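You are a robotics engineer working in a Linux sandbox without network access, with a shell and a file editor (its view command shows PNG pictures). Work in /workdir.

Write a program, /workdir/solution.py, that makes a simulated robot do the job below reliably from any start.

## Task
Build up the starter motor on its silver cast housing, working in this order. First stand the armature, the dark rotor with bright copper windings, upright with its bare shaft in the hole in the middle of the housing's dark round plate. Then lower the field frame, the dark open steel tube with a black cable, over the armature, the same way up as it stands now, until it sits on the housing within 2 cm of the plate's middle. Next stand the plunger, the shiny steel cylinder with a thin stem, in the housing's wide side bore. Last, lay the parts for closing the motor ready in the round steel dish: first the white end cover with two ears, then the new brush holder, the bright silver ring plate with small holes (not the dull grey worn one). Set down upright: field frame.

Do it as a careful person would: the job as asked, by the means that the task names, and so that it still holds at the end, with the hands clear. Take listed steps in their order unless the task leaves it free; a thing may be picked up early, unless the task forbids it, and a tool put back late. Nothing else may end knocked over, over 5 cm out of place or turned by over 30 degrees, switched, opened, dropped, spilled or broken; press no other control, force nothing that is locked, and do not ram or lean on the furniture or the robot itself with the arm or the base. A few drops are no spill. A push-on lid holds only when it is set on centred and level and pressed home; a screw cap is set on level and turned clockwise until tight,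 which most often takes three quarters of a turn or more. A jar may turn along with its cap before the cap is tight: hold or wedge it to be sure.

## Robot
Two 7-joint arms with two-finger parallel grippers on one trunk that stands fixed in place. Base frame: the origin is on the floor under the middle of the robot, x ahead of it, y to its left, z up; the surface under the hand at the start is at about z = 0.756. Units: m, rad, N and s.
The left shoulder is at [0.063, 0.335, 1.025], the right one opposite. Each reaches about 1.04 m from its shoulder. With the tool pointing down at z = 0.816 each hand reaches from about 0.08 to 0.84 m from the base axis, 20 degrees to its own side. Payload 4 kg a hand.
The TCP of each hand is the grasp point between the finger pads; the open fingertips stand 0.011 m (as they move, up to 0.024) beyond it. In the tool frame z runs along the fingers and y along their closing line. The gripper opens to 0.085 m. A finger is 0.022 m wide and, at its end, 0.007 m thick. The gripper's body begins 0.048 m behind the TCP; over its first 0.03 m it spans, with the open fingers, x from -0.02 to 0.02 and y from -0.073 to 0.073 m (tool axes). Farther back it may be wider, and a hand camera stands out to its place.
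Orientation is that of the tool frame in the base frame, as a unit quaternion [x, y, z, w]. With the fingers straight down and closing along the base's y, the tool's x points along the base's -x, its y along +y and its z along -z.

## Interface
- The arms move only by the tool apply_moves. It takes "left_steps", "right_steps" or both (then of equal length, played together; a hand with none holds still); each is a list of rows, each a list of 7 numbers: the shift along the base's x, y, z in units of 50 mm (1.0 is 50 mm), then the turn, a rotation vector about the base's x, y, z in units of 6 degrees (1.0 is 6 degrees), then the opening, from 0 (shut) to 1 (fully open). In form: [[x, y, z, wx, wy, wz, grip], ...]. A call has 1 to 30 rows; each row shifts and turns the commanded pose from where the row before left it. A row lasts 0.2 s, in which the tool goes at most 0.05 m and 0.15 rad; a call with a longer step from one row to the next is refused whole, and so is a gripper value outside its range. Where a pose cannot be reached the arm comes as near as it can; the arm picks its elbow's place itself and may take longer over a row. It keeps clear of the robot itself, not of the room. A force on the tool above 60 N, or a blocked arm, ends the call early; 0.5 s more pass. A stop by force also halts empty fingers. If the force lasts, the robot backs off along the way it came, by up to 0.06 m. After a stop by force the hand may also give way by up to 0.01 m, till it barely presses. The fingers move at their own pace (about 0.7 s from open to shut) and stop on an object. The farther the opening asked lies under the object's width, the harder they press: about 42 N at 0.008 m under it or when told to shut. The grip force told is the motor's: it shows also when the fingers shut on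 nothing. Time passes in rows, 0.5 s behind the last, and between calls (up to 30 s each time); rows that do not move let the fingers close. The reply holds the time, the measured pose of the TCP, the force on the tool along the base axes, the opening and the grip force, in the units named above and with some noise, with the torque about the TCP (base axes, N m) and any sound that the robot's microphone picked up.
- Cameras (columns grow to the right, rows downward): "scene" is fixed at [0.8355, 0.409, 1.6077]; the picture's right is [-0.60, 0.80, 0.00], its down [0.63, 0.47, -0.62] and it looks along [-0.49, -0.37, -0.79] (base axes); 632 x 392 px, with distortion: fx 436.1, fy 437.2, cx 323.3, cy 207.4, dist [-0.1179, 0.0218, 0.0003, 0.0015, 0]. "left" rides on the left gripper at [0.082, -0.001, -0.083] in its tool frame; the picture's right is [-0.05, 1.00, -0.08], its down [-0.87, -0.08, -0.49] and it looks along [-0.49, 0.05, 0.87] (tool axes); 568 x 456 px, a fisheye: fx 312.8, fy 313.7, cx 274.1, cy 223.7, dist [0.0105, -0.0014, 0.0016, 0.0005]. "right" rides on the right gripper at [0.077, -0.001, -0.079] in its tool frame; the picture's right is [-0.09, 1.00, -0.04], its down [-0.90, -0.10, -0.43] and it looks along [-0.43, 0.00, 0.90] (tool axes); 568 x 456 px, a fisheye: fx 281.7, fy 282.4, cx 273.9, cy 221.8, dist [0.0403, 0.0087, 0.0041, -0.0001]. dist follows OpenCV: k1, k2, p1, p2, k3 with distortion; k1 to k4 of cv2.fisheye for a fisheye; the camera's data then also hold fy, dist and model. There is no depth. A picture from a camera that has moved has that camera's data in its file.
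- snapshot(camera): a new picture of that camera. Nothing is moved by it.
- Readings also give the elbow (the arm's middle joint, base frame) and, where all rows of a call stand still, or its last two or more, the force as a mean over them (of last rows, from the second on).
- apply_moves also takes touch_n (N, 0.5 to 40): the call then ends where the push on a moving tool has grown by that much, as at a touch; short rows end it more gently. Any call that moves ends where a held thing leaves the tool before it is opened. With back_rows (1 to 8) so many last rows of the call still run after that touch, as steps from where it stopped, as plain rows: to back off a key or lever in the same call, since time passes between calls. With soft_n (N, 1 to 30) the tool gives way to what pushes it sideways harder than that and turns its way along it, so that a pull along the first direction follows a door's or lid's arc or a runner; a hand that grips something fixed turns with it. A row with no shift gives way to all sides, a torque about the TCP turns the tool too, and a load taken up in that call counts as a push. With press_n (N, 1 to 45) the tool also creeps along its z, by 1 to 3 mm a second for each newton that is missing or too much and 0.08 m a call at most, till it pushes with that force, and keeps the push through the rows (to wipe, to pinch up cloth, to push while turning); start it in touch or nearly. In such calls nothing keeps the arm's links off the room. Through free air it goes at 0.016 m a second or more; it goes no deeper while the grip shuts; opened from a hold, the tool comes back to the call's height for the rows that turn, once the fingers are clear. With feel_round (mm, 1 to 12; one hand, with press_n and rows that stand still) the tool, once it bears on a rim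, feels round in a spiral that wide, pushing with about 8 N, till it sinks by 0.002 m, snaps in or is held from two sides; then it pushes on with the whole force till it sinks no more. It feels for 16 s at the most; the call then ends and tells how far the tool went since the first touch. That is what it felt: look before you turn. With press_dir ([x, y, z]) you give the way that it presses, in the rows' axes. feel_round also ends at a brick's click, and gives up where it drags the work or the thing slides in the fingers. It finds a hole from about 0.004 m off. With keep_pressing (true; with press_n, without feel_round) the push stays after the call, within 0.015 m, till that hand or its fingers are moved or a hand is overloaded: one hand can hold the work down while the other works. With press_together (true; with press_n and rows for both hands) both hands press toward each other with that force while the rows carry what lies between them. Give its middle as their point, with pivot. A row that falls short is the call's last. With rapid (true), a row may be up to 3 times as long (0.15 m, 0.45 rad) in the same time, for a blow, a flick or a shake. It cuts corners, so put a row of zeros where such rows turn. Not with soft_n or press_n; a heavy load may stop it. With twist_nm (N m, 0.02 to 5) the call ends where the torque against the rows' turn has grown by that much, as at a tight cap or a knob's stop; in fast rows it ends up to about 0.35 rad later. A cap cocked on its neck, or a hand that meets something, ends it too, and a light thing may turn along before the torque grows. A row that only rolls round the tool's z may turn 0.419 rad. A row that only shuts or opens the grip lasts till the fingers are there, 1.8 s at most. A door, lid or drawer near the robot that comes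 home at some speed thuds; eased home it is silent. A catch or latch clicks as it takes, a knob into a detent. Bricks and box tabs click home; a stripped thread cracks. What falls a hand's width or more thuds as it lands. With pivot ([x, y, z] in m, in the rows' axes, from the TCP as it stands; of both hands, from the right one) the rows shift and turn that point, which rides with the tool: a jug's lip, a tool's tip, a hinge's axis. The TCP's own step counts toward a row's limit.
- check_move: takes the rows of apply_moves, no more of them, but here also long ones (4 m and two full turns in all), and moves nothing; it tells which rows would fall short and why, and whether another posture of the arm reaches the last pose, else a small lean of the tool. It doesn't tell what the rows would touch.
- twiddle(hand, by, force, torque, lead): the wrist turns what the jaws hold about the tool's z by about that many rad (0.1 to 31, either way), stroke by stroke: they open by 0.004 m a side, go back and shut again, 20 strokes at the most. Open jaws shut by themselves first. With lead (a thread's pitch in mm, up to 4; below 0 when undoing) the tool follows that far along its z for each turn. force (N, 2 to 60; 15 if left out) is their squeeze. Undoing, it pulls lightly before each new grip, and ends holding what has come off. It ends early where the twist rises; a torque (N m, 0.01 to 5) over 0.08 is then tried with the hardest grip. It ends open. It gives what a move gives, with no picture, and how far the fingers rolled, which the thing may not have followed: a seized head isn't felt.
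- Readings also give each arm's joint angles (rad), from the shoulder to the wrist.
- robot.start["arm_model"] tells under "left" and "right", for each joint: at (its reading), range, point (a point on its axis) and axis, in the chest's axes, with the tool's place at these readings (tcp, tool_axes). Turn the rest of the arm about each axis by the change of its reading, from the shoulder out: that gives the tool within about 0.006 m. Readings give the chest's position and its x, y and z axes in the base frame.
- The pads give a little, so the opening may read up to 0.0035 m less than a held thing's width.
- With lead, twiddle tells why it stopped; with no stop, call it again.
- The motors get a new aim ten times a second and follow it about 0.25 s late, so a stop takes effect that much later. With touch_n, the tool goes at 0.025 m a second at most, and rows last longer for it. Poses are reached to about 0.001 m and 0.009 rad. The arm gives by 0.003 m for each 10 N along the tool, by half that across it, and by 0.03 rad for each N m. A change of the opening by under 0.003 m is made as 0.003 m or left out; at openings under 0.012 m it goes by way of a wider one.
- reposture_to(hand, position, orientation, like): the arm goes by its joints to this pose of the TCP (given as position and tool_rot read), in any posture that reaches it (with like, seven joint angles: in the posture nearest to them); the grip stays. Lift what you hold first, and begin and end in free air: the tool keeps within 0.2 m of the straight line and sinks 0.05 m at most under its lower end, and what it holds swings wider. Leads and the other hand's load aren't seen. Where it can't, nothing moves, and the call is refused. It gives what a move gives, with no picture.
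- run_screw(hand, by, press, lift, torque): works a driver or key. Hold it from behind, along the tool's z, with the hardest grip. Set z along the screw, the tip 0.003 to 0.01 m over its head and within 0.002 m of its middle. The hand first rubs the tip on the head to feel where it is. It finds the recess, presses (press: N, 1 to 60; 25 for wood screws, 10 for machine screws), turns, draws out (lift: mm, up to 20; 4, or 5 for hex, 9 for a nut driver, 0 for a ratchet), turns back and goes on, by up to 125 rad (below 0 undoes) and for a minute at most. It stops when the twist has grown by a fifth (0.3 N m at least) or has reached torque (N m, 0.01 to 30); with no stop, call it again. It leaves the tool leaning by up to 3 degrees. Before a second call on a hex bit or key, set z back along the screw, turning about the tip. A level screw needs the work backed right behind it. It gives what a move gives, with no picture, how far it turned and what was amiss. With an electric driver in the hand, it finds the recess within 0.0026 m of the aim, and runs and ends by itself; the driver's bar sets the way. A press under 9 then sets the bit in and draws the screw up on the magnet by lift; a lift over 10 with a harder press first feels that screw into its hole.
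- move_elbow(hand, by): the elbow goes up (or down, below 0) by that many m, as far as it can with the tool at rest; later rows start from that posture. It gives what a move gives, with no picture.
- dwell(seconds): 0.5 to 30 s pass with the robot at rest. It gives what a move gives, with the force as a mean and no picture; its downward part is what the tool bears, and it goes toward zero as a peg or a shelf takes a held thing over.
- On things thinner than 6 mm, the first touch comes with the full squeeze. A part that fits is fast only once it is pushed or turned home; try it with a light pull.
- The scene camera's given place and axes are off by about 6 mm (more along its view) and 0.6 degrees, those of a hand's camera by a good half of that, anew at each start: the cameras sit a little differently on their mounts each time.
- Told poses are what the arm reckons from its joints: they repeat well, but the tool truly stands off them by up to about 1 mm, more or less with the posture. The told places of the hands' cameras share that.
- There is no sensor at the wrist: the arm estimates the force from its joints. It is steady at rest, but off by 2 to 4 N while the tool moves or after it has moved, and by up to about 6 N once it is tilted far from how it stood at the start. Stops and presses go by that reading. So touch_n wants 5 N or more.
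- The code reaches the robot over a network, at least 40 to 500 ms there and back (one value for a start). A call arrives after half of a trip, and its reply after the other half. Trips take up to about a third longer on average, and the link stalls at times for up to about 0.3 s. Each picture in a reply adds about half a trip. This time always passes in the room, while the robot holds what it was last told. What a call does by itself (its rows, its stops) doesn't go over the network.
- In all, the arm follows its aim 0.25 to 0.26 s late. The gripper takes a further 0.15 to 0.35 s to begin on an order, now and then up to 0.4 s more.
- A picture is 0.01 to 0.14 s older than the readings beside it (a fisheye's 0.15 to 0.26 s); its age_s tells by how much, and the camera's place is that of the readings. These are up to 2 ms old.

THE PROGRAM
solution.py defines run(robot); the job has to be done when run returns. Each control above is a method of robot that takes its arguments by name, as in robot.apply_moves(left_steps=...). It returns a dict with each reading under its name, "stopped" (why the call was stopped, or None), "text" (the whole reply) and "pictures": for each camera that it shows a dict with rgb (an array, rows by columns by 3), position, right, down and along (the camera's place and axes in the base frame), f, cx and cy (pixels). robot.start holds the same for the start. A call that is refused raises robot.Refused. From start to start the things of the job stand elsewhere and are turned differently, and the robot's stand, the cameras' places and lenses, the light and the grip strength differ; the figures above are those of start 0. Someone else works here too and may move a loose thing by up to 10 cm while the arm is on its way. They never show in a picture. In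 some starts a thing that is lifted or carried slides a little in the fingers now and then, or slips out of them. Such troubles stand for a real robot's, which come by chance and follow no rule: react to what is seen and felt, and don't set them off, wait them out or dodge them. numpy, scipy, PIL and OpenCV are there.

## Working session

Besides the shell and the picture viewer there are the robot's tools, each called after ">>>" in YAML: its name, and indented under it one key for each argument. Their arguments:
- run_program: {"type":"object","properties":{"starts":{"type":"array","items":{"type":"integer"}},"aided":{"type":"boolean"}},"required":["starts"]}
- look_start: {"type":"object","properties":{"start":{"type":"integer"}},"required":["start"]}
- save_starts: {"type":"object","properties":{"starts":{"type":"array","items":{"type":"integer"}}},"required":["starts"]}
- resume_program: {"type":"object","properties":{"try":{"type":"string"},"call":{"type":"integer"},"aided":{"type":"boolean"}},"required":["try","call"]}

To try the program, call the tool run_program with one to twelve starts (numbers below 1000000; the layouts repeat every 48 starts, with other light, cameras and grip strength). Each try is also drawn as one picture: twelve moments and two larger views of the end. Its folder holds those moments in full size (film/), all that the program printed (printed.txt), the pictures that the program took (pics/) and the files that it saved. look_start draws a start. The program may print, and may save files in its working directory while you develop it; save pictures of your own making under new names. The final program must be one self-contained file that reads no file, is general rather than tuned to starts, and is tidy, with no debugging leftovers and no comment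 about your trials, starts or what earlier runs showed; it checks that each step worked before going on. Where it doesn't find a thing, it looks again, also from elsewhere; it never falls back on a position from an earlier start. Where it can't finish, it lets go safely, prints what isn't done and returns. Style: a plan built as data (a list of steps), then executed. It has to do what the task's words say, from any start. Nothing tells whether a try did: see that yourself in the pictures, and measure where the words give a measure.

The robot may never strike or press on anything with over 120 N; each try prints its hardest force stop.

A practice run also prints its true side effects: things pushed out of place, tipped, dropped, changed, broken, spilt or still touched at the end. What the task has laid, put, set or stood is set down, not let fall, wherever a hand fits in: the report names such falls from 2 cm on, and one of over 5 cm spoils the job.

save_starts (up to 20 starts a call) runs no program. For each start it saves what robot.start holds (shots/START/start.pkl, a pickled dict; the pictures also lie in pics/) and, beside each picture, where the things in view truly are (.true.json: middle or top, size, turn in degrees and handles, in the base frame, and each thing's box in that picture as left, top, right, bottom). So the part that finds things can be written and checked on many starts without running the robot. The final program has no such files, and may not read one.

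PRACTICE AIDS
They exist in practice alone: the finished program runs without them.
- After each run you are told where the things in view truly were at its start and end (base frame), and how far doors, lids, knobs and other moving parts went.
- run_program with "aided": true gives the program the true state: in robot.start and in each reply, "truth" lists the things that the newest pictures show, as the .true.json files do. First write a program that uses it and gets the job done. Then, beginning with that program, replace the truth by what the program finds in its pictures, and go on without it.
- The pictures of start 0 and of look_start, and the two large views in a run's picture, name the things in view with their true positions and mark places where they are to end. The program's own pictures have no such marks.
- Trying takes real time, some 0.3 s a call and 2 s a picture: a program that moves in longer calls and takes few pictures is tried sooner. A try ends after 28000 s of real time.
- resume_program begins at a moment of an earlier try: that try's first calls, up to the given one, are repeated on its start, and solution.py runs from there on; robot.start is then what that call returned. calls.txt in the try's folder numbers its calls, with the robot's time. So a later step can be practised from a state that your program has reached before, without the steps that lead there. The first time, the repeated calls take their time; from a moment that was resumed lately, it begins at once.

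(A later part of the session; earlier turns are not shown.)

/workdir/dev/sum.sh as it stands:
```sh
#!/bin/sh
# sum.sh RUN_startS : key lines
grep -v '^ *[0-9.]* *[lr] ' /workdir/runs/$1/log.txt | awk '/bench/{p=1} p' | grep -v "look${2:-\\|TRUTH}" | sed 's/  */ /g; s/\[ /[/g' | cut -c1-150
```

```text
truly, at the end (base frame, m): armature middle [0.572, -0.182, 0.911], turned -83.0 degrees; housing bearing bore top [0.572, -0.182, 0.805], turned -97.0 degrees; field frame middle [0.581, -0.183, 0.915], turned -8.0 degrees; field frame seat top [0.572, -0.182, 0.847], turned -97.0 degrees; solenoid plunger middle [0.542, -0.07, 0.834], turned -73.0 degrees; plunger bore top [0.541, -0.07, 0.783], turned -97.0 degrees; end cover middle [0.512, 0.312, 0.798], turned -170.0 degrees; screw dish top [0.52, 0.294, 0.779], turned -118.0 degrees; brush holder middle [0.533, 0.269, 0.806], turned 148.0 degrees; empty pail middle [0.629, 0.631, 0.879], turned 68.0 degrees; empty pail handle middle [0.657, 0.699, 0.907], turned to -0.0 degrees (shut 0.0, open 236.0); number one carbon brush middle [0.517, 0.28, 0.815], slid to -0.0 (shut 0.0, open 0.007); number four carbon brush middle [0.547, 0.283, 0.815], slid to -0.0 (shut 0.0, open 0.007); steel parts dish middle [0.52, 0.294, 0.786], turned -118.0 degrees
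truly, parts that move: number four carbon brush slides from 0 (shut) to 7 (open) mm: -0 at the start, -0 to -0 on the way, -0 at the end; shift lever turns from 0 (shut) to 25 (open) degrees: -0 at the start, -0 to -0 on the way, -0 at the end; number three carbon brush slides from 0 (shut) to 7 (open) mm: -0 at the start, -0 to -0 on the way, -0 at the end; number two carbon brush slides from 0 (shut) to 7 (open) mm: -0 at the start, -0 to -0 on the way, -0 at the end; number one carbon brush slides from 0 (shut) to 7 (open) mm: -0 at the start, -0 to -0 on the way, -0 at the end; empty pail handle turns from 0 (shut) to 236 (open) degrees: -0 at the start, -0 to -0 on the way, -0 at the end; impact wrench anvil turns from 0 (shut) to 360 (open) degrees: 0 at the start, 0 to 0 on the way, 0 at the end; scrap pail handle turns from 0 (shut) to 236 (open) degrees: -0 at the start, -0 to -0 on the way, -0 at the end
done: stand the armature in the hole of the housing's plate
done: lower the field frame over the armature
done: stand the plunger in the side bore
done: lay the end cover in the dish
done: lay the new brush holder in the dish

start 305: the program ran to its end; ended at 548 s after 225 calls; force stops 0; side effects: none; picture: runs/055_start305/film.png
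truly, at the start (base frame, m): armature middle [0.402, -0.505, 0.858], turned 64.0 degrees; housing bearing bore top [0.549, -0.196, 0.793], turned -95.0 degrees; field frame middle [0.587, 0.079, 0.82], turned -95.0 degrees; field frame seat top [0.549, -0.196, 0.835], turned -95.0 degrees; solenoid plunger middle [0.408, -0.279, 0.764], turned -94.0 degrees; plunger bore top [0.515, -0.085, 0.771], turned -95.0 degrees; end cover middle [0.84, 0.309, 0.772], turned 38.0 degrees; screw dish top [0.503, 0.265, 0.767], turned 169.0 degrees; brush holder middle [0.438, 0.029, 0.762], turned -112.0 degrees; field lead middle [0.541, 0.032, 0.794]; number three carbon brush middle [0.446, 0.049, 0.761], slid to -0.0 (shut 0.0, open 0.007); number four carbon brush middle [0.418, 0.037, 0.761], slid to -0.0 (shut 0.0, open 0.007); number two carbon brush middle [0.457, 0.021, 0.761], slid to -0.0 (shut 0.0, open 0.007); number one carbon brush middle [0.43, 0.01, 0.761], slid to -0.0 (shut 0.0, open 0.007); drive housing middle [0.535, -0.148, 0.796], turned -95.0 degrees; steel parts dish middle [0.503, 0.265, 0.774], turned 169.0 degrees
truly, at the end (base frame, m): armature middle [0.549, -0.195, 0.899], turned 93.0 degrees; housing bearing bore top [0.547, -0.197, 0.793], turned -96.0 degrees; field frame middle [0.554, -0.201, 0.905], turned -65.0 degrees; field frame seat top [0.547, -0.197, 0.835], turned -96.0 degrees; solenoid plunger middle [0.516, -0.085, 0.822], turned -73.0 degrees; plunger bore top [0.516, -0.086, 0.771], turned -96.0 degrees; end cover middle [0.492, 0.283, 0.786], turned 44.0 degrees; screw dish top [0.502, 0.266, 0.767], turned 169.0 degrees; brush holder middle [0.517, 0.243, 0.796], turned -143.0 degrees; empty pail handle middle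 [0.503, 0.708, 0.892], turned to -0.0 degrees (shut 0.0, open 236.0); empty pail middle [0.534, 0.643, 0.864], turned 115.0 degrees; field lead middle [0.538, -0.268, 0.883]; number four carbon brush middle [0.506, 0.257, 0.806], slid to -0.0 (shut 0.0, open 0.007)
truly, parts that move: number three carbon brush slides from 0 (shut) to 7 (open) mm: -0 at the start, -0 to -0 on the way, -0 at the end; number four carbon brush slides from 0 (shut) to 7 (open) mm: -0 at the start, -0 to -0 on the way, -0 at the end; number two carbon brush slides from 0 (shut) to 7 (open) mm: -0 at the start, -0 to -0 on the way, -0 at the end; number one carbon brush slides from 0 (shut) to 7 (open) mm: -0 at the start, -0 to -0 on the way, -0 at the end; shift lever turns from 0 (shut) to 25 (open) degrees: -0 at the start, -0 to -0 on the way, -0 at the end; empty pail handle turns from 0 (shut) to 236 (open) degrees: -0 at the start, -0 to -0 on the way, -0 at the end; impact wrench anvil turns from 0 (shut) to 360 (open) degrees: 0 at the start, 0 to 0 on the way, 0 at the end
done: stand the armature in the hole of the housing's plate
lower the field frame over the armature: the field frame is not where it was
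done: lower the field frame over the armature
done: stand the plunger in the side bore
done: lay the end cover in the dish
done: lay the new brush holder in the dish

start 306: the program ran to its end; ended at 461 s after 219 calls; force stops 0; side effects: none; picture: runs/055_start306/film.png
truly, at the start (base frame, m): armature middle [0.457, -0.305, 0.861], turned -174.0 degrees; housing bearing bore top [0.608, -0.09, 0.796], turned -85.0 degrees; field frame middle [0.609, 0.182, 0.823], turned 91.0 degrees; field frame seat top [0.608, -0.09, 0.838], turned -85.0 degrees; solenoid plunger middle [0.483, -0.196, 0.767], turned -84.0 degrees; plunger bore top [0.556, 0.013, 0.774], turned -85.0 degrees; end cover middle [0.649, 0.335, 0.775], turned -76.0 degrees; screw dish top [0.471, 0.403, 0.77], turned -50.0 degrees; brush holder middle [0.483, 0.121, 0.765], turned 110.0 degrees; drive housing middle [0.586, -0.045, 0.799], turned -85.0 degrees; shift lever middle [0.56, 0.003, 0.791], turned to -0.0 degrees (shut 0.0, open 25.0); number one carbon brush middle [0.476, 0.141, 0.764], slid to -0.0 (shut 0.0, open 0.007); number four carbon brush middle [0.503, 0.128, 0.764], slid to -0.0 (shut 0.0, open 0.007); steel parts dish middle [0.471, 0.403, 0.777], turned -50.0 degrees; field lead middle [0.649, 0.234, 0.797]
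truly, at the end (base frame, m): armature middle [0.607, -0.09, 0.901], turned -144.0 degrees; housing bearing bore top [0.607, -0.09, 0.796], turned -85.0 degrees; field frame middle [0.613, -0.085, 0.905], turned 42.0 degrees; field frame seat top [0.607, -0.09, 0.838], turned -85.0 degrees; solenoid plunger middle [0.555, 0.013, 0.825], turned -63.0 degrees; plunger bore top [0.556, 0.013, 0.774], turned -85.0 degrees; end cover middle [0.462, 0.42, 0.789], turned -140.0 degrees; screw dish top [0.471, 0.403, 0.77], turned -50.0 degrees; brush holder middle [0.486, 0.379, 0.796], turned 57.0 degrees; empty pail handle middle [0.482, 0.718, 0.902], turned to -0.0 degrees (shut 0.0, open 236.0); empty pail middle [0.47, 0.643, 0.872], turned 81.0 degrees; number two carbon brush middle [0.468, 0.386, 0.804], slid to -0.0 (shut 0.0, open 0.007); number one carbon brush middle [0.496, 0.396, 0.804], slid to -0.0 (shut 0.0, open 0.007); steel parts dish middle [0.471, 0.403, 0.777], turned -50.0 degrees; number three carbon brush middle [0.475, 0.364, 0.786], slid to -0.0 (shut 0.0, open 0.007); number four carbon brush middle [0.503, 0.373, 0.786], slid to -0.0 (shut 0.0, open 0.007)
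truly, parts that move: shift lever turns from 0 (shut) to 25 (open) degrees: -0 at the start, -0 to -0 on the way, -0 at the end; number one carbon brush slides from 0 (shut) to 7 (open) mm: -0 at the start, -0 to -0 on the way, -0 at the end; number four carbon brush slides from 0 (shut) to 7 (open) mm: -0 at the start, -0 to -0 on the way, -0 at the end; number three carbon brush slides from 0 (shut) to 7 (open) mm: -0 at the start, -0 to -0 on the way, -0 at the end; number two carbon brush slides from 0 (shut) to 7 (open) mm: -0 at the start, -0 to -0 on the way, -0 at the end; empty pail handle turns from 0 (shut) to 236 (open) degrees: -0 at the start, -0 to -0 on the way, -0 at the end
done: stand the armature in the hole of the housing's plate
done: lower the field frame over the armature
done: stand the plunger in the side bore
lay the end cover in the dish: the end cover is not where it was
done: lay the end cover in the dish
done: lay the new brush holder in the dish

start 307: the program ran to its end; ended at 390 s after 187 calls; force stops 0; side effects: none; picture: runs/055_start307/film.png
truly, at the start (base frame, m): armature middle [0.525, -0.443, 0.869], turned -163.0 degrees; housing bearing bore top [0.544, -0.106, 0.804], turned -92.0 degrees; field frame middle [0.543, 0.165, 0.831], turned -92.0 degrees; field frame seat top [0.544, -0.106, 0.846], turned -92.0 degrees; solenoid plunger middle [0.409, -0.197, 0.775], turned -90.0 degrees; end cover middle [0.778, 0.375, 0.783], turned -100.0 degrees; screw dish top [0.406, 0.36, 0.778], turned -73.0 degrees; brush holder middle [0.422, 0.166, 0.773], turned 8.0 degrees; field lead middle [0.501, 0.115, 0.805]; shift lever middle [0.507, -0.007, 0.798], turned to -0.0 degrees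 (shut 0.0, open 25.0); steel parts dish middle [0.406, 0.36, 0.785], turned -73.0 degrees; drive housing middle [0.528, -0.058, 0.807], turned -92.0 degrees
truly, at the end (base frame, m): armature middle [0.545, -0.106, 0.909], turned -119.0 degrees; housing bearing bore top [0.544, -0.106, 0.804], turned -92.0 degrees; field frame middle [0.55, -0.112, 0.913], turned -52.0 degrees; field frame seat top [0.544, -0.106, 0.846], turned -92.0 degrees; solenoid plunger middle [0.505, 0.002, 0.833], turned -69.0 degrees; plunger bore top [0.504, 0.002, 0.782], turned -92.0 degrees; end cover middle [0.397, 0.377, 0.797], turned 14.0 degrees; screw dish top [0.406, 0.36, 0.778], turned -72.0 degrees; brush holder middle [0.418, 0.338, 0.804], turned -15.0 degrees; empty pail middle [0.538, 0.685, 0.887], turned 73.0 degrees; empty pail handle middle [0.561, 0.761, 0.918], turned to -0.0 degrees (shut 0.0, open 236.0); number two carbon brush middle [0.427, 0.355, 0.812], slid to -0.0 (shut 0.0, open 0.007); number three carbon brush middle [0.4, 0.344, 0.812], slid to -0.0 (shut 0.0, open 0.007); number one carbon brush middle [0.436, 0.333, 0.794], slid to -0.0 (shut 0.0, open 0.007); steel parts dish middle [0.406, 0.36, 0.785], turned -72.0 degrees; number four carbon brush middle [0.409, 0.322, 0.794], slid to -0.0 (shut 0.0, open 0.007)
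truly, parts that move: shift lever turns from 0 (shut) to 25 (open) degrees: -0 at the start, -0 to -0 on the way, -0 at the end; number two carbon brush slides from 0 (shut) to 7 (open) mm: -0 at the start, -0 to -0 on the way, -0 at the end; number three carbon brush slides from 0 (shut) to 7 (open) mm: -0 at the start, -0 to -0 on the way, -0 at the end; empty pail handle turns from 0 (shut) to 236 (open) degrees: -0 at the start, -0 to -0 on the way, -0 at the end; number four carbon brush slides from 0 (shut) to 7 (open) mm: -0 at the start, -0 to -0 on the way, -0 at the end; number one carbon brush slides from 0 (shut) to 7 (open) mm: -0 at the start, -0 to -0 on the way, -0 at the end; impact wrench anvil turns from 0 (shut) to 360 (open) degrees: 0 at the start, 0 to 0 on the way, 0 at the end
done: stand the armature in the hole of the housing's plate
done: lower the field frame over the armature
done: stand the plunger in the side bore
done: lay the end cover in the dish
done: lay the new brush holder in the dish

start 308: the program ran to its end; ended at 758 s after 308 calls; force stops 0; side effects: none; picture: runs/055_start308/film.png
truly, at the start (base frame, m): armature middle [0.576, -0.395, 0.864], turned 177.0 degrees; housing bearing bore top [0.546, -0.154, 0.799], turned -92.0 degrees; field frame middle [0.561, 0.066, 0.826], turned -158.0 degrees; field frame seat top [0.546, -0.154, 0.841], turned -92.0 degrees; solenoid plunger middle [0.411, -0.245, 0.77], turned -91.0 degrees; end cover middle [0.635, 0.26, 0.778], turned -97.0 degrees; screw dish top [0.429, 0.355, 0.773], turned -78.0 degrees; brush holder middle [0.389, -0.141, 0.768], turned 169.0 degrees; field lead middle [0.498, 0.084, 0.8]; shift lever middle [0.51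, -0.056, 0.793], turned to -0.0 degrees (shut 0.0, open 25.0); number two carbon brush middle [0.385, -0.161, 0.767], slid to -0.0 (shut 0.0, open 0.007); drive housing middle [0.53, -0.107, 0.802], turned -92.0 degrees; number three carbon brush middle [0.409, -0.145, 0.767], slid to -0.0 (shut 0.0, open 0.007); steel parts dish middle [0.429, 0.355, 0.78], turned -78.0 degrees
truly, at the end (base frame, m): armature middle [0.547, -0.155, 0.904], turned 146.0 degrees; field frame middle [0.55, -0.161, 0.908], turned -66.0 degrees; field frame seat top [0.547, -0.154, 0.841], turned -92.0 degrees; solenoid plunger middle [0.506, -0.047, 0.828], turned -69.0 degrees; plunger bore top [0.507, -0.046, 0.777], turned -92.0 degrees; end cover middle [0.419, 0.373, 0.792], turned -166.0 degrees; screw dish top [0.428, 0.356, 0.773], turned -78.0 degrees; brush holder middle [0.443, 0.333, 0.799], turned 175.0 degrees; empty pail middle [0.49, 0.701, 0.876], turned 57.0 degrees; empty pail handle middle [0.532, 0.766, 0.906], turned to -0.0 degrees (shut 0.0, open 236.0); number four carbon brush middle [0.448, 0.352, 0.807], slid to -0.0 (shut 0.0, open 0.007); number one carbon brush middle [0.424, 0.335, 0.807], slid to -0.0 (shut 0.0, open 0.007); steel parts dish middle [0.428, 0.356, 0.78], turned -78.0 degrees; number three carbon brush middle [0.461, 0.332, 0.789], slid to -0.0 (shut 0.0, open 0.007); number two carbon brush middle [0.437, 0.316, 0.789], slid to -0.0 (shut 0.0, open 0.007); field lead middle [0.534, -0.224, 0.881]
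truly, parts that move: shift lever turns from 0 (shut) to 25 (open) degrees: -0 at the start, -0 to -0 on the way, -0 at the end; number two carbon brush slides from 0 (shut) to 7 (open) mm: -0 at the start, -0 to -0 on the way, -0 at the end; number three carbon brush slides from 0 (shut) to 7 (open) mm: -0 at the start, -0 to -0 on the way, -0 at the end; number one carbon brush slides from 0 (shut) to 7 (open) mm: -0 at the start, -0 to -0 on the way, -0 at the end; empty pail handle turns from 0 (shut) to 236 (open) degrees: -0 at the start, -0 to -0 on the way, -0 at the end; number four carbon brush slides from 0 (shut) to 7 (open) mm: -0 at the start, -0 to -0 on the way, -0 at the end
stand the armature in the hole of the housing's plate: the armature has slipped from the fingers
done: stand the armature in the hole of the housing's plate
done: lower the field frame over the armature
done: stand the plunger in the side bore
lay the end cover in the dish: the end cover has slipped from the fingers
lay the end cover in the dish: the end cover has slipped from the fingers
done: lay the end cover in the dish
done: lay the new brush holder in the dish

start 309: the program ran to its end; ended at 514 s after 225 calls; force stops 0; side effects: none; picture: runs/055_start309/film.png
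truly, at the start (base frame, m): armature middle [0.409, -0.451, 0.867], turned -151.0 degrees; housing bearing bore top [0.6, -0.221, 0.801], turned -97.0 degrees; field frame middle [0.64, 0.092, 0.829], turned 174.0 degrees; field frame seat top [0.6, -0.221, 0.843], turned -97.0 degrees; solenoid plunger middle [0.457, -0.3, 0.772], turned -95.0 degrees; plunger bore top [0.569, -0.109, 0.779], turned -97.0 degrees; end cover middle [0.719, 0.187, 0.78], turned -98.0 degrees; screw dish top [0.578, 0.315, 0.775], turned -159.0 degrees; brush holder middle [0.539, 0.043, 0.771], turned 93.0 degrees; drive housing middle [0.587, -0.172, 0.804], turned -97.0 degrees; number one carbon brush middle [0.538, 0.064, 0.77], slid to -0.0 (shut 0.0, open 0.007); field lead middle [0.593, 0.137, 0.802]; foil seal middle [0.773, -0.545, 0.83], its own corners [[0.765, -0.508, 0.829], [0.744, -0.569, 0.83], [0.78, -0.582, 0.83], [0.801, -0.52, 0.83]], 100% lying open; six by eighty-five millimetre hex bolt middle [0.777, -0.411, 0.765], turned 70.0 degrees; number four carbon brush middle [0.56, 0.044, 0.77], slid to -0.0 (shut 0.0, open 0.007); grease tin middle [0.761, -0.541, 0.805], turned -97.0 degrees
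truly, at the end (base frame, m): armature middle [0.6, -0.221, 0.907], turned -118.0 degrees; housing bearing bore top [0.6, -0.221, 0.801], turned -96.0 degrees; field frame middle [0.591, -0.223, 0.911], turned -166.0 degrees; field frame seat top [0.6, -0.221, 0.843], turned -96.0 degrees; solenoid plunger middle [0.569, -0.109, 0.83], turned -73.0 degrees; end cover middle [0.568, 0.333, 0.794], turned 16.0 degrees; screw dish top [0.577, 0.316, 0.775], turned -159.0 degrees; brush holder middle [0.591, 0.292, 0.801], turned 55.0 degrees; empty pail handle middle [0.536, 0.591, 0.907], turned to -0.0 degrees (shut 0.0, open 236.0); empty pail middle [0.6, 0.551, 0.878], turned 148.0 degrees; number two carbon brush middle [0.573, 0.3, 0.809], slid to -0.0 (shut 0.0, open 0.007); field lead middle [0.532, -0.196, 0.884]; number one carbon brush middle [0.602, 0.308, 0.809], slid to -0.0 (shut 0.0, open 0.007)
truly, parts that move: number one carbon brush slides from 0 (shut) to 7 (open) mm: -0 at the start, -0 to -0 on the way, -0 at the end; number four carbon brush slides from 0 (shut) to 7 (open) mm: -0 at the start, -0 to -0 on the way, -0 at the end; empty pail handle turns from 0 (shut) to 236 (open) degrees: -0 at the start, -0 to -0 on the way, -0 at the end; number three carbon brush slides from 0 (shut) to 7 (open) mm: -0 at the start, -0 to -0 on the way, -0 at the end; shift lever turns from 0 (shut) to 25 (open) degrees: -0 at the start, -0 to -0 on the way, -0 at the end; number two carbon brush slides from 0 (shut) to 7 (open) mm: -0 at the start, -0 to -0 on the way, -0 at the end
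done: stand the armature in the hole of the housing's plate
done: lower the field frame over the armature
done: stand the plunger in the side bore
done: lay the end cover in the dish
done: lay the new brush holder in the dish

start 310: the program ran to its end; ended at 486 s after 201 calls; force stops 0; side effects: none; picture: runs/055_start310/film.png
truly, at the start (base frame, m): armature middle [0.468, -0.34, 0.861], turned -46.0 degrees; housing bearing bore top [0.536, -0.135, 0.795], turned -91.0 degrees; field frame middle [0.555, 0.113, 0.823], turned -72.0 degrees; field frame seat top [0.536, -0.135, 0.837], turned -91.0 degrees; solenoid plunger middle [0.402, -0.229, 0.766], turned -89.0 degrees; plunger bore top [0.494, -0.028, 0.773], turned -91.0 degrees; end cover middle [0.627, 0.291, 0.774], turned -78.0 degrees; screw dish top [0.44, 0.351, 0.769], turned 140.0 degrees; brush holder middle [0.43, 0.11, 0.765], turned 158.0 degrees; field lead middle [0.532, 0.052, 0.796]; number four carbon brush middle [0.438, 0.13, 0.764], slid to -0.0 (shut 0.0, open 0.007); drive housing middle [0.519, -0.088, 0.798], turned -91.0 degrees; shift lever middle [0.497, -0.038, 0.79], turned to -0.0 degrees (shut 0.0, open 25.0); steel parts dish middle [0.44, 0.351, 0.776], turned 140.0 degrees
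truly, at the end (base frame, m): armature middle [0.536, -0.135, 0.901], turned -16.0 degrees; housing bearing bore top [0.536, -0.135, 0.795], turned -91.0 degrees; field frame middle [0.541, -0.141, 0.905], turned -50.0 degrees; field frame seat top [0.536, -0.135, 0.837], turned -91.0 degrees; solenoid plunger middle [0.494, -0.027, 0.824], turned -65.0 degrees; plunger bore top [0.494, -0.028, 0.773], turned -91.0 degrees; end cover middle [0.431, 0.369, 0.788], turned -135.0 degrees; screw dish top [0.44, 0.352, 0.769], turned 140.0 degrees; brush holder middle [0.454, 0.328, 0.798], turned 130.0 degrees; empty pail middle [0.472, 0.72, 0.877], turned 104.0 degrees; number one carbon brush middle [0.443, 0.342, 0.809], slid to -0.0 (shut 0.0, open 0.007); number four carbon brush middle [0.471, 0.341, 0.799], slid to -0.0 (shut 0.0, open 0.007); number two carbon brush middle [0.437, 0.316, 0.796], slid to -0.0 (shut 0.0, open 0.007); steel parts dish middle [0.44, 0.352, 0.776], turned 140.0 degrees; number three carbon brush middle [0.465, 0.315, 0.786], slid to -0.0 (shut 0.0, open 0.007); field lead middle [0.542, -0.211, 0.882]
truly, parts that move: number four carbon brush slides from 0 (shut) to 7 (open) mm: -0 at the start, -0 to -0 on the way, -0 at the end; shift lever turns from 0 (shut) to 25 (open) degrees: -0 at the start, -0 to -0 on the way, -0 at the end; number one carbon brush slides from 0 (shut) to 7 (open) mm: -0 at the start, -0 to -0 on the way, -0 at the end; number two carbon brush slides from 0 (shut) to 7 (open) mm: -0 at the start, -0 to -0 on the way, -0 at the end; empty pail handle turns from 0 (shut) to 236 (open) degrees: -0 at the start, -0 to -0 on the way, -0 at the end; number three carbon brush slides from 0 (shut) to 7 (open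) mm: -0 at the start, -0 to -0 on the way, -0 at the end
done: stand the armature in the hole of the housing's plate
done: lower the field frame over the armature
done: stand the plunger in the side bore
done: lay the end cover in the dish
done: lay the new brush holder in the dish

start 311: the program ran to its end; ended at 783 s after 353 calls; force stops 0; side effects: brush holder on the floor; picture: runs/055_start311/film.png
truly, at the start (base frame, m): armature middle [0.417, -0.388, 0.868], turned -16.0 degrees; housing bearing bore top [0.553, -0.099, 0.803], turned -93.0 degrees; field frame middle [0.54, 0.126, 0.83], turned -1.0 degrees; field frame seat top [0.553, -0.099, 0.845], turned -93.0 degrees; solenoid plunger middle [0.416, -0.188, 0.774], turned -91.0 degrees; end cover middle [0.641, 0.296, 0.782], turned -33.0 degrees; screw dish top [0.444, 0.332, 0.777], turned 176.0 degrees; brush holder middle [0.391, 0.121, 0.772], turned -8.0 degrees; steel parts dish middle [0.444, 0.332, 0.784], turned 176.0 degrees; field lead middle [0.59, 0.084, 0.804]; shift lever middle [0.517, 0.0, 0.798], turned to -0.0 degrees (shut 0.0, open 25.0); drive housing middle [0.537, -0.052, 0.806], turned -93.0 degrees
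truly, at the end (base frame, m): armature middle [0.553, -0.099, 0.908], turned 26.0 degrees; housing bearing bore top [0.553, -0.099, 0.803], turned -93.0 degrees; field frame middle [0.555, -0.091, 0.912], turned 80.0 degrees; field frame seat top [0.553, -0.099, 0.845], turned -93.0 degrees; solenoid plunger middle [0.515, 0.01, 0.832], turned -70.0 degrees; plunger bore top [0.515, 0.01, 0.781], turned -93.0 degrees; end cover middle [0.445, 0.352, 0.796], turned 15.0 degrees; screw dish top [0.444, 0.333, 0.777], turned 176.0 degrees; brush holder middle [-0.124, 0.492, 0.012], turned 107.0 degrees; empty pail middle [0.531, 0.72, 0.889], turned 94.0 degrees; empty pail handle middle [0.526, 0.802, 0.921], turned to -0.0 degrees (shut 0.0, open 236.0); steel parts dish middle [0.444, 0.333, 0.784], turned 176.0 degrees
truly, parts that move: shift lever turns from 0 (shut) to 25 (open) degrees: -0 at the start, -0 to -0 on the way, -0 at the end; number four carbon brush slides from 0 (shut) to 7 (open) mm: -0 at the start, -0 to -0 on the way, -0 at the end; number three carbon brush slides from 0 (shut) to 7 (open) mm: -0 at the start, -0 to -0 on the way, -0 at the end; empty pail handle turns from 0 (shut) to 236 (open) degrees: -0 at the start, -0 to -0 on the way, -0 at the end; number one carbon brush slides from 0 (shut) to 7 (open) mm: -0 at the start, -0 to -0 on the way, -0 at the end; number two carbon brush slides from 0 (shut) to 7 (open) mm: -0 at the start, -0 to -0 on the way, -0 at the end
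done: stand the armature in the hole of the housing's plate
lower the field frame over the armature: the field frame has slipped from the fingers
done: lower the field frame over the armature
done: stand the plunger in the side bore
done: lay the end cover in the dish
lay the new brush holder in the dish: the brush holder is not where it was
lay the new brush holder in the dish: the brush holder is not where it was
lay the new brush holder in the dish: the fingers did not close on the brush holder
lay the new brush holder in the dish: the fingers did not close on the brush holder
lay the new brush holder in the dish: the brush holder is not where it was
lay the new brush holder in the dish: the brush holder is not where it was
lay the new brush holder in the dish: the brush holder is not where it was
lay the new brush holder in the dish: the fingers did not close on the brush holder
lay the new brush holder in the dish: neither hand can take the brush holder where it is
lay the new brush holder in the dish: neither hand can take the brush holder where it is
done: lay the new brush holder in the dish

start 312: the program ran to its end; ended at 465 s after 207 calls; force stops 0; side effects: none; picture: runs/055_start312/film.png
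truly, at the start (base frame, m): armature middle [0.406, -0.403, 0.86], turned 134.0 degrees; housing bearing bore top [0.548, -0.145, 0.795], turned -94.0 degrees; field frame middle [0.584, 0.097, 0.822], turned -2.0 degrees; field frame seat top [0.548, -0.145, 0.837], turned -94.0 degrees; solenoid plunger middle [0.409, -0.231, 0.766], turned -92.0 degrees; end cover middle [0.647, 0.261, 0.774], turned 165.0 degrees; screw dish top [0.488, 0.275, 0.769], turned -82.0 degrees; brush holder middle [0.458, 0.109, 0.764], turned 130.0 degrees; number one carbon brush middle [0.445, 0.125, 0.763], slid to -0.0 (shut 0.0, open 0.007); number four carbon brush middle [0.474, 0.122, 0.763], slid to -0.0 (shut 0.0, open 0.007); shift lever middle [0.514, -0.045, 0.79], turned to -0.0 degrees (shut 0.0, open 25.0); field lead middle [0.634, 0.055, 0.796]; steel parts dish middle [0.488, 0.275, 0.776], turned -82.0 degrees; drive housing middle [0.533, -0.097, 0.798], turned -94.0 degrees
truly, at the end (base frame, m): armature middle [0.547, -0.145, 0.9], turned 164.0 degrees; housing bearing bore top [0.547, -0.145, 0.795], turned -94.0 degrees; field frame middle [0.553, -0.151, 0.904], turned -44.0 degrees; field frame seat top [0.547, -0.145, 0.837], turned -94.0 degrees; solenoid plunger middle [0.511, -0.035, 0.824], turned -70.0 degrees; plunger bore top [0.511, -0.036, 0.773], turned -94.0 degrees; end cover middle [0.479, 0.292, 0.788], turned -165.0 degrees; screw dish top [0.488, 0.275, 0.769], turned -82.0 degrees; brush holder middle [0.504, 0.25, 0.796], turned 92.0 degrees; empty pail middle [0.55, 0.668, 0.879], turned 67.0 degrees; empty pail handle middle [0.582, 0.743, 0.911], turned to -0.0 degrees (shut 0.0, open 236.0); field lead middle [0.561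, -0.215, 0.877]; number one carbon brush middle [0.503, 0.269, 0.804], slid to -0.0 (shut 0.0, open 0.007); number two carbon brush middle [0.486, 0.245, 0.804], slid to -0.0 (shut 0.0, open 0.007)
truly, parts that move: number one carbon brush slides from 0 (shut) to 7 (open) mm: -0 at the start, -0 to -0 on the way, -0 at the end; number four carbon brush slides from 0 (shut) to 7 (open) mm: -0 at the start, -0 to -0 on the way, -0 at the end; shift lever turns from 0 (shut) to 25 (open) degrees: -0 at the start, -0 to -0 on the way, -0 at the end; number three carbon brush slides from 0 (shut) to 7 (open) mm: -0 at the start, -0 to -0 on the way, -0 at the end; number two carbon brush slides from 0 (shut) to 7 (open) mm: -0 at the start, -0 to -0 on the way, -0 at the end; empty pail handle turns from 0 (shut) to 236 (open) degrees: -0 at the start, -0 to -0 on the way, -0 at the end
done: stand the armature in the hole of the housing's plate
done: lower the field frame over the armature
done: stand the plunger in the side bore
done: lay the end cover in the dish
done: lay the new brush holder in the dish
```

```bash
cd /workdir/dev; ./sum.sh 055_start301 | head -90
```

```text
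 61.0 bench 0.7519764937167045
 61.0 STEP 0 armature call 33
 101.8 GRIP armature right 184 0 0 [500. -322.5 948.9] z[0. 0. -57.3] x0 1.5s
 101.8 confirm armature [0.76] [0.3 0. -0. ]
 134.4 TROUBLE the armature could not be brought to the housing as it was held []
 134.4 SEARCH armature
 148.2 settle grease tin [753.1 -452.9 752. ] z[-0. -0. 57.3] x-0 [0.96, 0.96, 0.96, 0.96, 0.29, 0.2] 0.3s
 148.2 settle armature [503.6 -323.3 752. ] z[-0. -0. 57.3] x-0 [0.81, 0.46, 0.43, 0.41, 0.4, 0.37] 3.4s
 162.7 GRIP armature right 184 0 315 [503.6 -323.3 948.9] z[0. 0. -57.3] x-45 1.6s
 162.7 confirm armature [0.73] [0.1 0. 0. ]
 177.1 TROUBLE the armature has slipped from the fingers [504.2 -323.3 878.6] []
 184.2 SEARCH armature
 197.0 settle grease tin [753.1 -452.9 752. ] z[-0. -0. 57.3] x-0 [0.96, 0.96, 0.96, 0.95, 0.28, 0.21] 0.3s
 197.0 settle armature [549.3 -293.1 780.5] z[49.2 29.4 0. ] x46 [0.66, 0.61, 0.61, 0.46, 0.46, 0.45] 3.3s
 212.2 GRIP armature right 184 -88 -30 [703.9 -192.1 793.4] z[13. -25.6 -49.6] x30 0.6s
 212.2 confirm armature [0.59] [-2.2 -3.7 0. ]
 244.7 confirm housing [0.79] [-0.8 0.8 0. ]
 244.7 hold [-89.4 -0.7 176.3] z[27.9 0. -50. ] x-33 -> [-98.4 -1.5 188.9] z[25.1 0.1 -51.5] x-33 [0.75, 0.75, 0.65, 0.55, 0.49, 0.49]
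 244.7 pilot [0. 0. 0.] [0.72] seat [563.8 -146.5 752. ]
 256.8 confirm housing [0.77] [0. -0. 0.]
 256.8 hold [-98.4 -1.5 188.9] z[25.1 0.1 -51.5] x-33 -> [-98.6 -1.4 188.9] z[25.1 0.1 -51.5] x-33 [0.76, 0.76, 0.63, 0.48, 0.47, 0.46]
 256.8 pilot [0. 0. 0.] [0.0] seat [563.8 -146.5 752. ]
 279.5 confirm housing [0.81] [0. -0.1 -0. ]
 279.5 hold [-98.6 -1.4 188.9] z[25.1 0.1 -51.5] x-33 -> [-95.8 -1.6 190.8] z[24.3 0.1 -51.9] x-32 [0.64, 0.56, 0.55, 0.54, 0.53, 0.52]
 279.5 pilot [0. 0. 0.] [0.0] seat [563.8 -146.6 752. ]
 308.7 confirm housing [0.79] [0. 0. 0.]
 308.7 hold [-95.8 -1.6 190.8] z[24.3 0.1 -51.9] x-32 -> [-91.4 -1.3 192.2] z[23.1 0. -52.4] x-32 [0.59, 0.52, 0.51, 0.5, 0.48, 0.47]
 308.7 pilot [0. 0. 0.] [0.0] seat [563.8 -146.5 752. ]
 316.6 confirm housing [0.79] [0. -0. 0.]
 316.6 hold [-91.4 -1.3 192.2] z[23.1 0. -52.4] x-32 -> [-90.1 -1.6 193. ] z[22.7 -0. -52.6] x-32 [0.54, 0.54, 0.54, 0.54, 0.53, 0.52]
 316.6 pilot [0. 0. 0.] [0.0] seat [563.8 -146.5 752. ]
 342.0 confirm housing [0.79] [-0. 0.1 -0. ]
 342.0 hold [-90.1 -1.6 193. ] z[22.7 -0. -52.6] x-32 -> [-84.9 1.2 199.7] z[19.6 -0. -53.8] x-32 [0.57, 0.53, 0.52, 0.52, 0.51, 0.5]
 342.0 pilot [0. 0. 0.] [0.42] seat [563.8 -146.4 752. ]
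 356.2 confirm housing [0.76] [0. -0.1 -0. ]
 356.2 hold [-84.9 1.2 199.7] z[19.6 -0. -53.8] x-32 -> [-80.8 1.8 197. ] z[19.6 -0. -53.8] x-32 [0.59, 0.54, 0.53, 0.51, 0.47, 0.47]
 356.2 pilot [0.1 0. -0. ] [0.64] seat [563.8 -146.6 752. ]
 374.2 confirm housing [0.77] [0. 0. -0.]
 374.2 hold [-80.7 1.8 197. ] z[19.6 -0. -53.8] x-32 -> [-79.9 1.9 198.2] z[19.4 -0. -53.9] x-31 [0.6, 0.57, 0.54, 0.54, 0.47, 0.46]
 374.2 pilot [0. 0. 0.] [0.0] seat [563.8 -146.5 752. ]
 394.8 confirm housing [0.76] [-0. -0. -0.]
 394.8 hold [-79.9 1.9 198.2] z[19.4 -0. -53.9] x-31 -> [-78.4 2.8 202. ] z[18.5 -0. -54.2] x-31 [0.56, 0.56, 0.56, 0.52, 0.51, 0.51]
 394.8 pilot [0. 0. 0.] [0.0] seat [563.8 -146.5 752. ]
 410.7 TROUBLE the armature has slipped from the fingers [564.2 -144. 841.8] []
 417.4 SEARCH armature
 437.6 settle grease tin [753.6 -454. 752. ] z[-0. -0. 57.3] x-0 [0.74, 0.74, 0.74, 0.74, 0.74, 0.74] 0.3s
 437.6 settle armature False [0.36, 0.33, 0.33, 0.33, 0.33, 0.32] 3.6s
 453.4 settle grease tin [752.8 -453.4 752. ] z[-0. 0. 57.3] x-0 [0.89, 0.89, 0.88, 0.88, 0.88, 0.87] 0.3s
 453.4 settle armature False [0.41, 0.37, 0.37, 0.36, 0.36, 0.35] 3.3s
 471.1 settle grease tin [753.2 -452.6 752. ] z[-0. 0. 57.3] x-0 [0.96, 0.96, 0.96, 0.96, 0.96, 0.27] 0.2s
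 471.1 settle armature False [0.44, 0.39, 0.34, 0.34, 0.31, 0.3] 3.3s
 486.5 settle grease tin [754. -455.7 752. ] z[-0. 0. 57.3] x-0 [0.71, 0.71, 0.71, 0.71, 0.7, 0.7] 0.3s
 486.5 settle armature False [0.42, 0.4, 0.4, 0.39, 0.35, 0.34] 3.2s
 504.1 settle grease tin [753.9 -452.3 752. ] z[-0. 0. 57.3] x-0 [0.9, 0.87, 0.85, 0.73, 0.67, 0.62] 0.2s
 504.1 settle armature False [0.4, 0.35, 0.35, 0.34, 0.33, 0.33] 3.2s
 520.0 settle grease tin [752.9 -454.2 752. ] z[-0. 0. 57.3] x-0 [0.93, 0.93, 0.93, 0.93, 0.93, 0.24] 0.3s
 520.0 settle armature False [0.42, 0.4, 0.38, 0.35, 0.33, 0.33] 2.6s
 533.9 settle grease tin [753.1 -456. 752. ] z[-0. 0. 57.3] x-0 [0.9, 0.9, 0.9, 0.89, 0.89, 0.89] 0.2s
 533.9 settle armature False [0.47, 0.47, 0.44, 0.42, 0.42, 0.41] 2.8s
 549.4 settle grease tin [752.8 -453.2 752. ] z[-0. 0. 57.3] x0 [0.92, 0.92, 0.92, 0.92, 0.23, 0.22] 0.3s
 549.4 settle armature False [0.41, 0.38, 0.38, 0.38, 0.37, 0.37] 3.0s
 566.8 settle grease tin [752.7 -452.9 752. ] z[-0. 0. 57.3] x0 [0.97, 0.97, 0.97, 0.97, 0.27, 0.23] 0.2s
 566.8 settle armature False [0.41, 0.41, 0.39, 0.39, 0.38, 0.38] 3.2s
 566.8 TROUBLE the armature is nowhere to be seen []
 566.8 SEARCH armature
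 584.9 settle grease tin [753.8 -454.2 752. ] z[-0. 0. 57.3] x0 [0.81, 0.81, 0.81, 0.81, 0.81, 0.81] 0.3s
 584.9 settle armature False [0.36, 0.35, 0.34, 0.33, 0.31, 0.3] 3.3s
 600.2 settle grease tin [753.4 -453.5 752. ] z[-0. 0. 57.3] x-0 [0.91, 0.91, 0.91, 0.91, 0.91, 0.24] 0.3s
 600.2 settle armature False [0.41, 0.39, 0.38, 0.38, 0.37, 0.36] 3.2s
 617.8 settle grease tin [752.9 -452.3 752. ] z[-0. 0. 57.3] x-0 [0.97, 0.96, 0.96, 0.96, 0.96, 0.37] 0.2s
 617.8 settle armature False [0.45, 0.38, 0.34, 0.34, 0.32, 0.31] 3.2s
 625.0 NOREACH right [583.9 56.2 1073.6] z[31.9 -18.4 -43.9] x-30 [71.5 72.3 29.5 66.8] right hand would fall short: row 6, 7, 8, 9, 10, 11 (row 6: jo
 625.0 NOREACH right [542. 2.1 1169.9] z[36.8 0. -43.9] x0 [35.3 54.4 15.6 47.2] right hand would fall short: row 8, 9 (row 8: joint 1 at its end (1 i
 625.0 NOREACH right [451.4 2.1 1121.6] z[46.9 0. -32.9] x0 [20.2 50.7 23. 37.2] right hand would fall short: row 8, 9 (row 8: joint 1 at its end (1 i
 628.1 NOREACH right [583.9 56.2 1073.6] z[31.9 -18.4 -43.9] x-30 [71.5 72.3 29.5 66.8] right hand would fall short: row 8, 9, 10, 11, 12 (row 8: join
 628.1 NOREACH right [542. 2.1 1169.9] z[36.8 0. -43.9] x0 [35.3 54.4 15.6 47.2] right hand would fall short: row 8, 9 (row 8: joint 1 at its end (1 i
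 632.6 settle grease tin [754. -455.9 752. ] z[-0. 0. 57.3] x-0 [0.69, 0.67, 0.67, 0.67, 0.65, 0.65] 0.2s
 632.6 settle armature False [0.44, 0.43, 0.39, 0.38, 0.37, 0.36] 3.1s
 650.7 settle grease tin [754.1 -452.6 752. ] z[-0. 0. 57.3] x-0 [0.89, 0.89, 0.87, 0.87, 0.76, 0.76] 0.2s
 650.7 settle armature False [0.39, 0.39, 0.38, 0.35, 0.32, 0.32] 3.3s
 666.1 settle grease tin [752.9 -454. 752. ] z[-0. 0. 57.3] x-0 [0.95, 0.95, 0.95, 0.95, 0.25, 0.23] 0.3s
 666.1 settle armature False [0.46, 0.38, 0.37, 0.35, 0.35, 0.35] 2.9s
 680.5 settle grease tin [753.2 -456.2 752. ] z[-0. 0. 57.3] x-0 [0.87, 0.87, 0.87, 0.87, 0.86, 0.86] 0.2s
 680.5 settle armature False [0.46, 0.45, 0.42, 0.42, 0.4, 0.39] 2.7s
 695.9 settle grease tin [752.9 -453.3 752. ] z[-0. 0. 57.3] x-0 [0.94, 0.94, 0.94, 0.94, 0.22, 0.2] 0.3s
 695.9 settle armature False [0.42, 0.41, 0.41, 0.4, 0.37, 0.37] 3.0s
 713.3 settle grease tin [752.8 -453.1 752. ] z[-0. 0. 57.3] x-0 [0.96, 0.96, 0.96, 0.96, 0.3, 0.23] 0.3s
 713.3 settle armature False [0.44, 0.41, 0.38, 0.37, 0.36, 0.33] 3.1s
 713.3 TROUBLE the armature is nowhere to be seen []
 713.3 SEARCH armature
```

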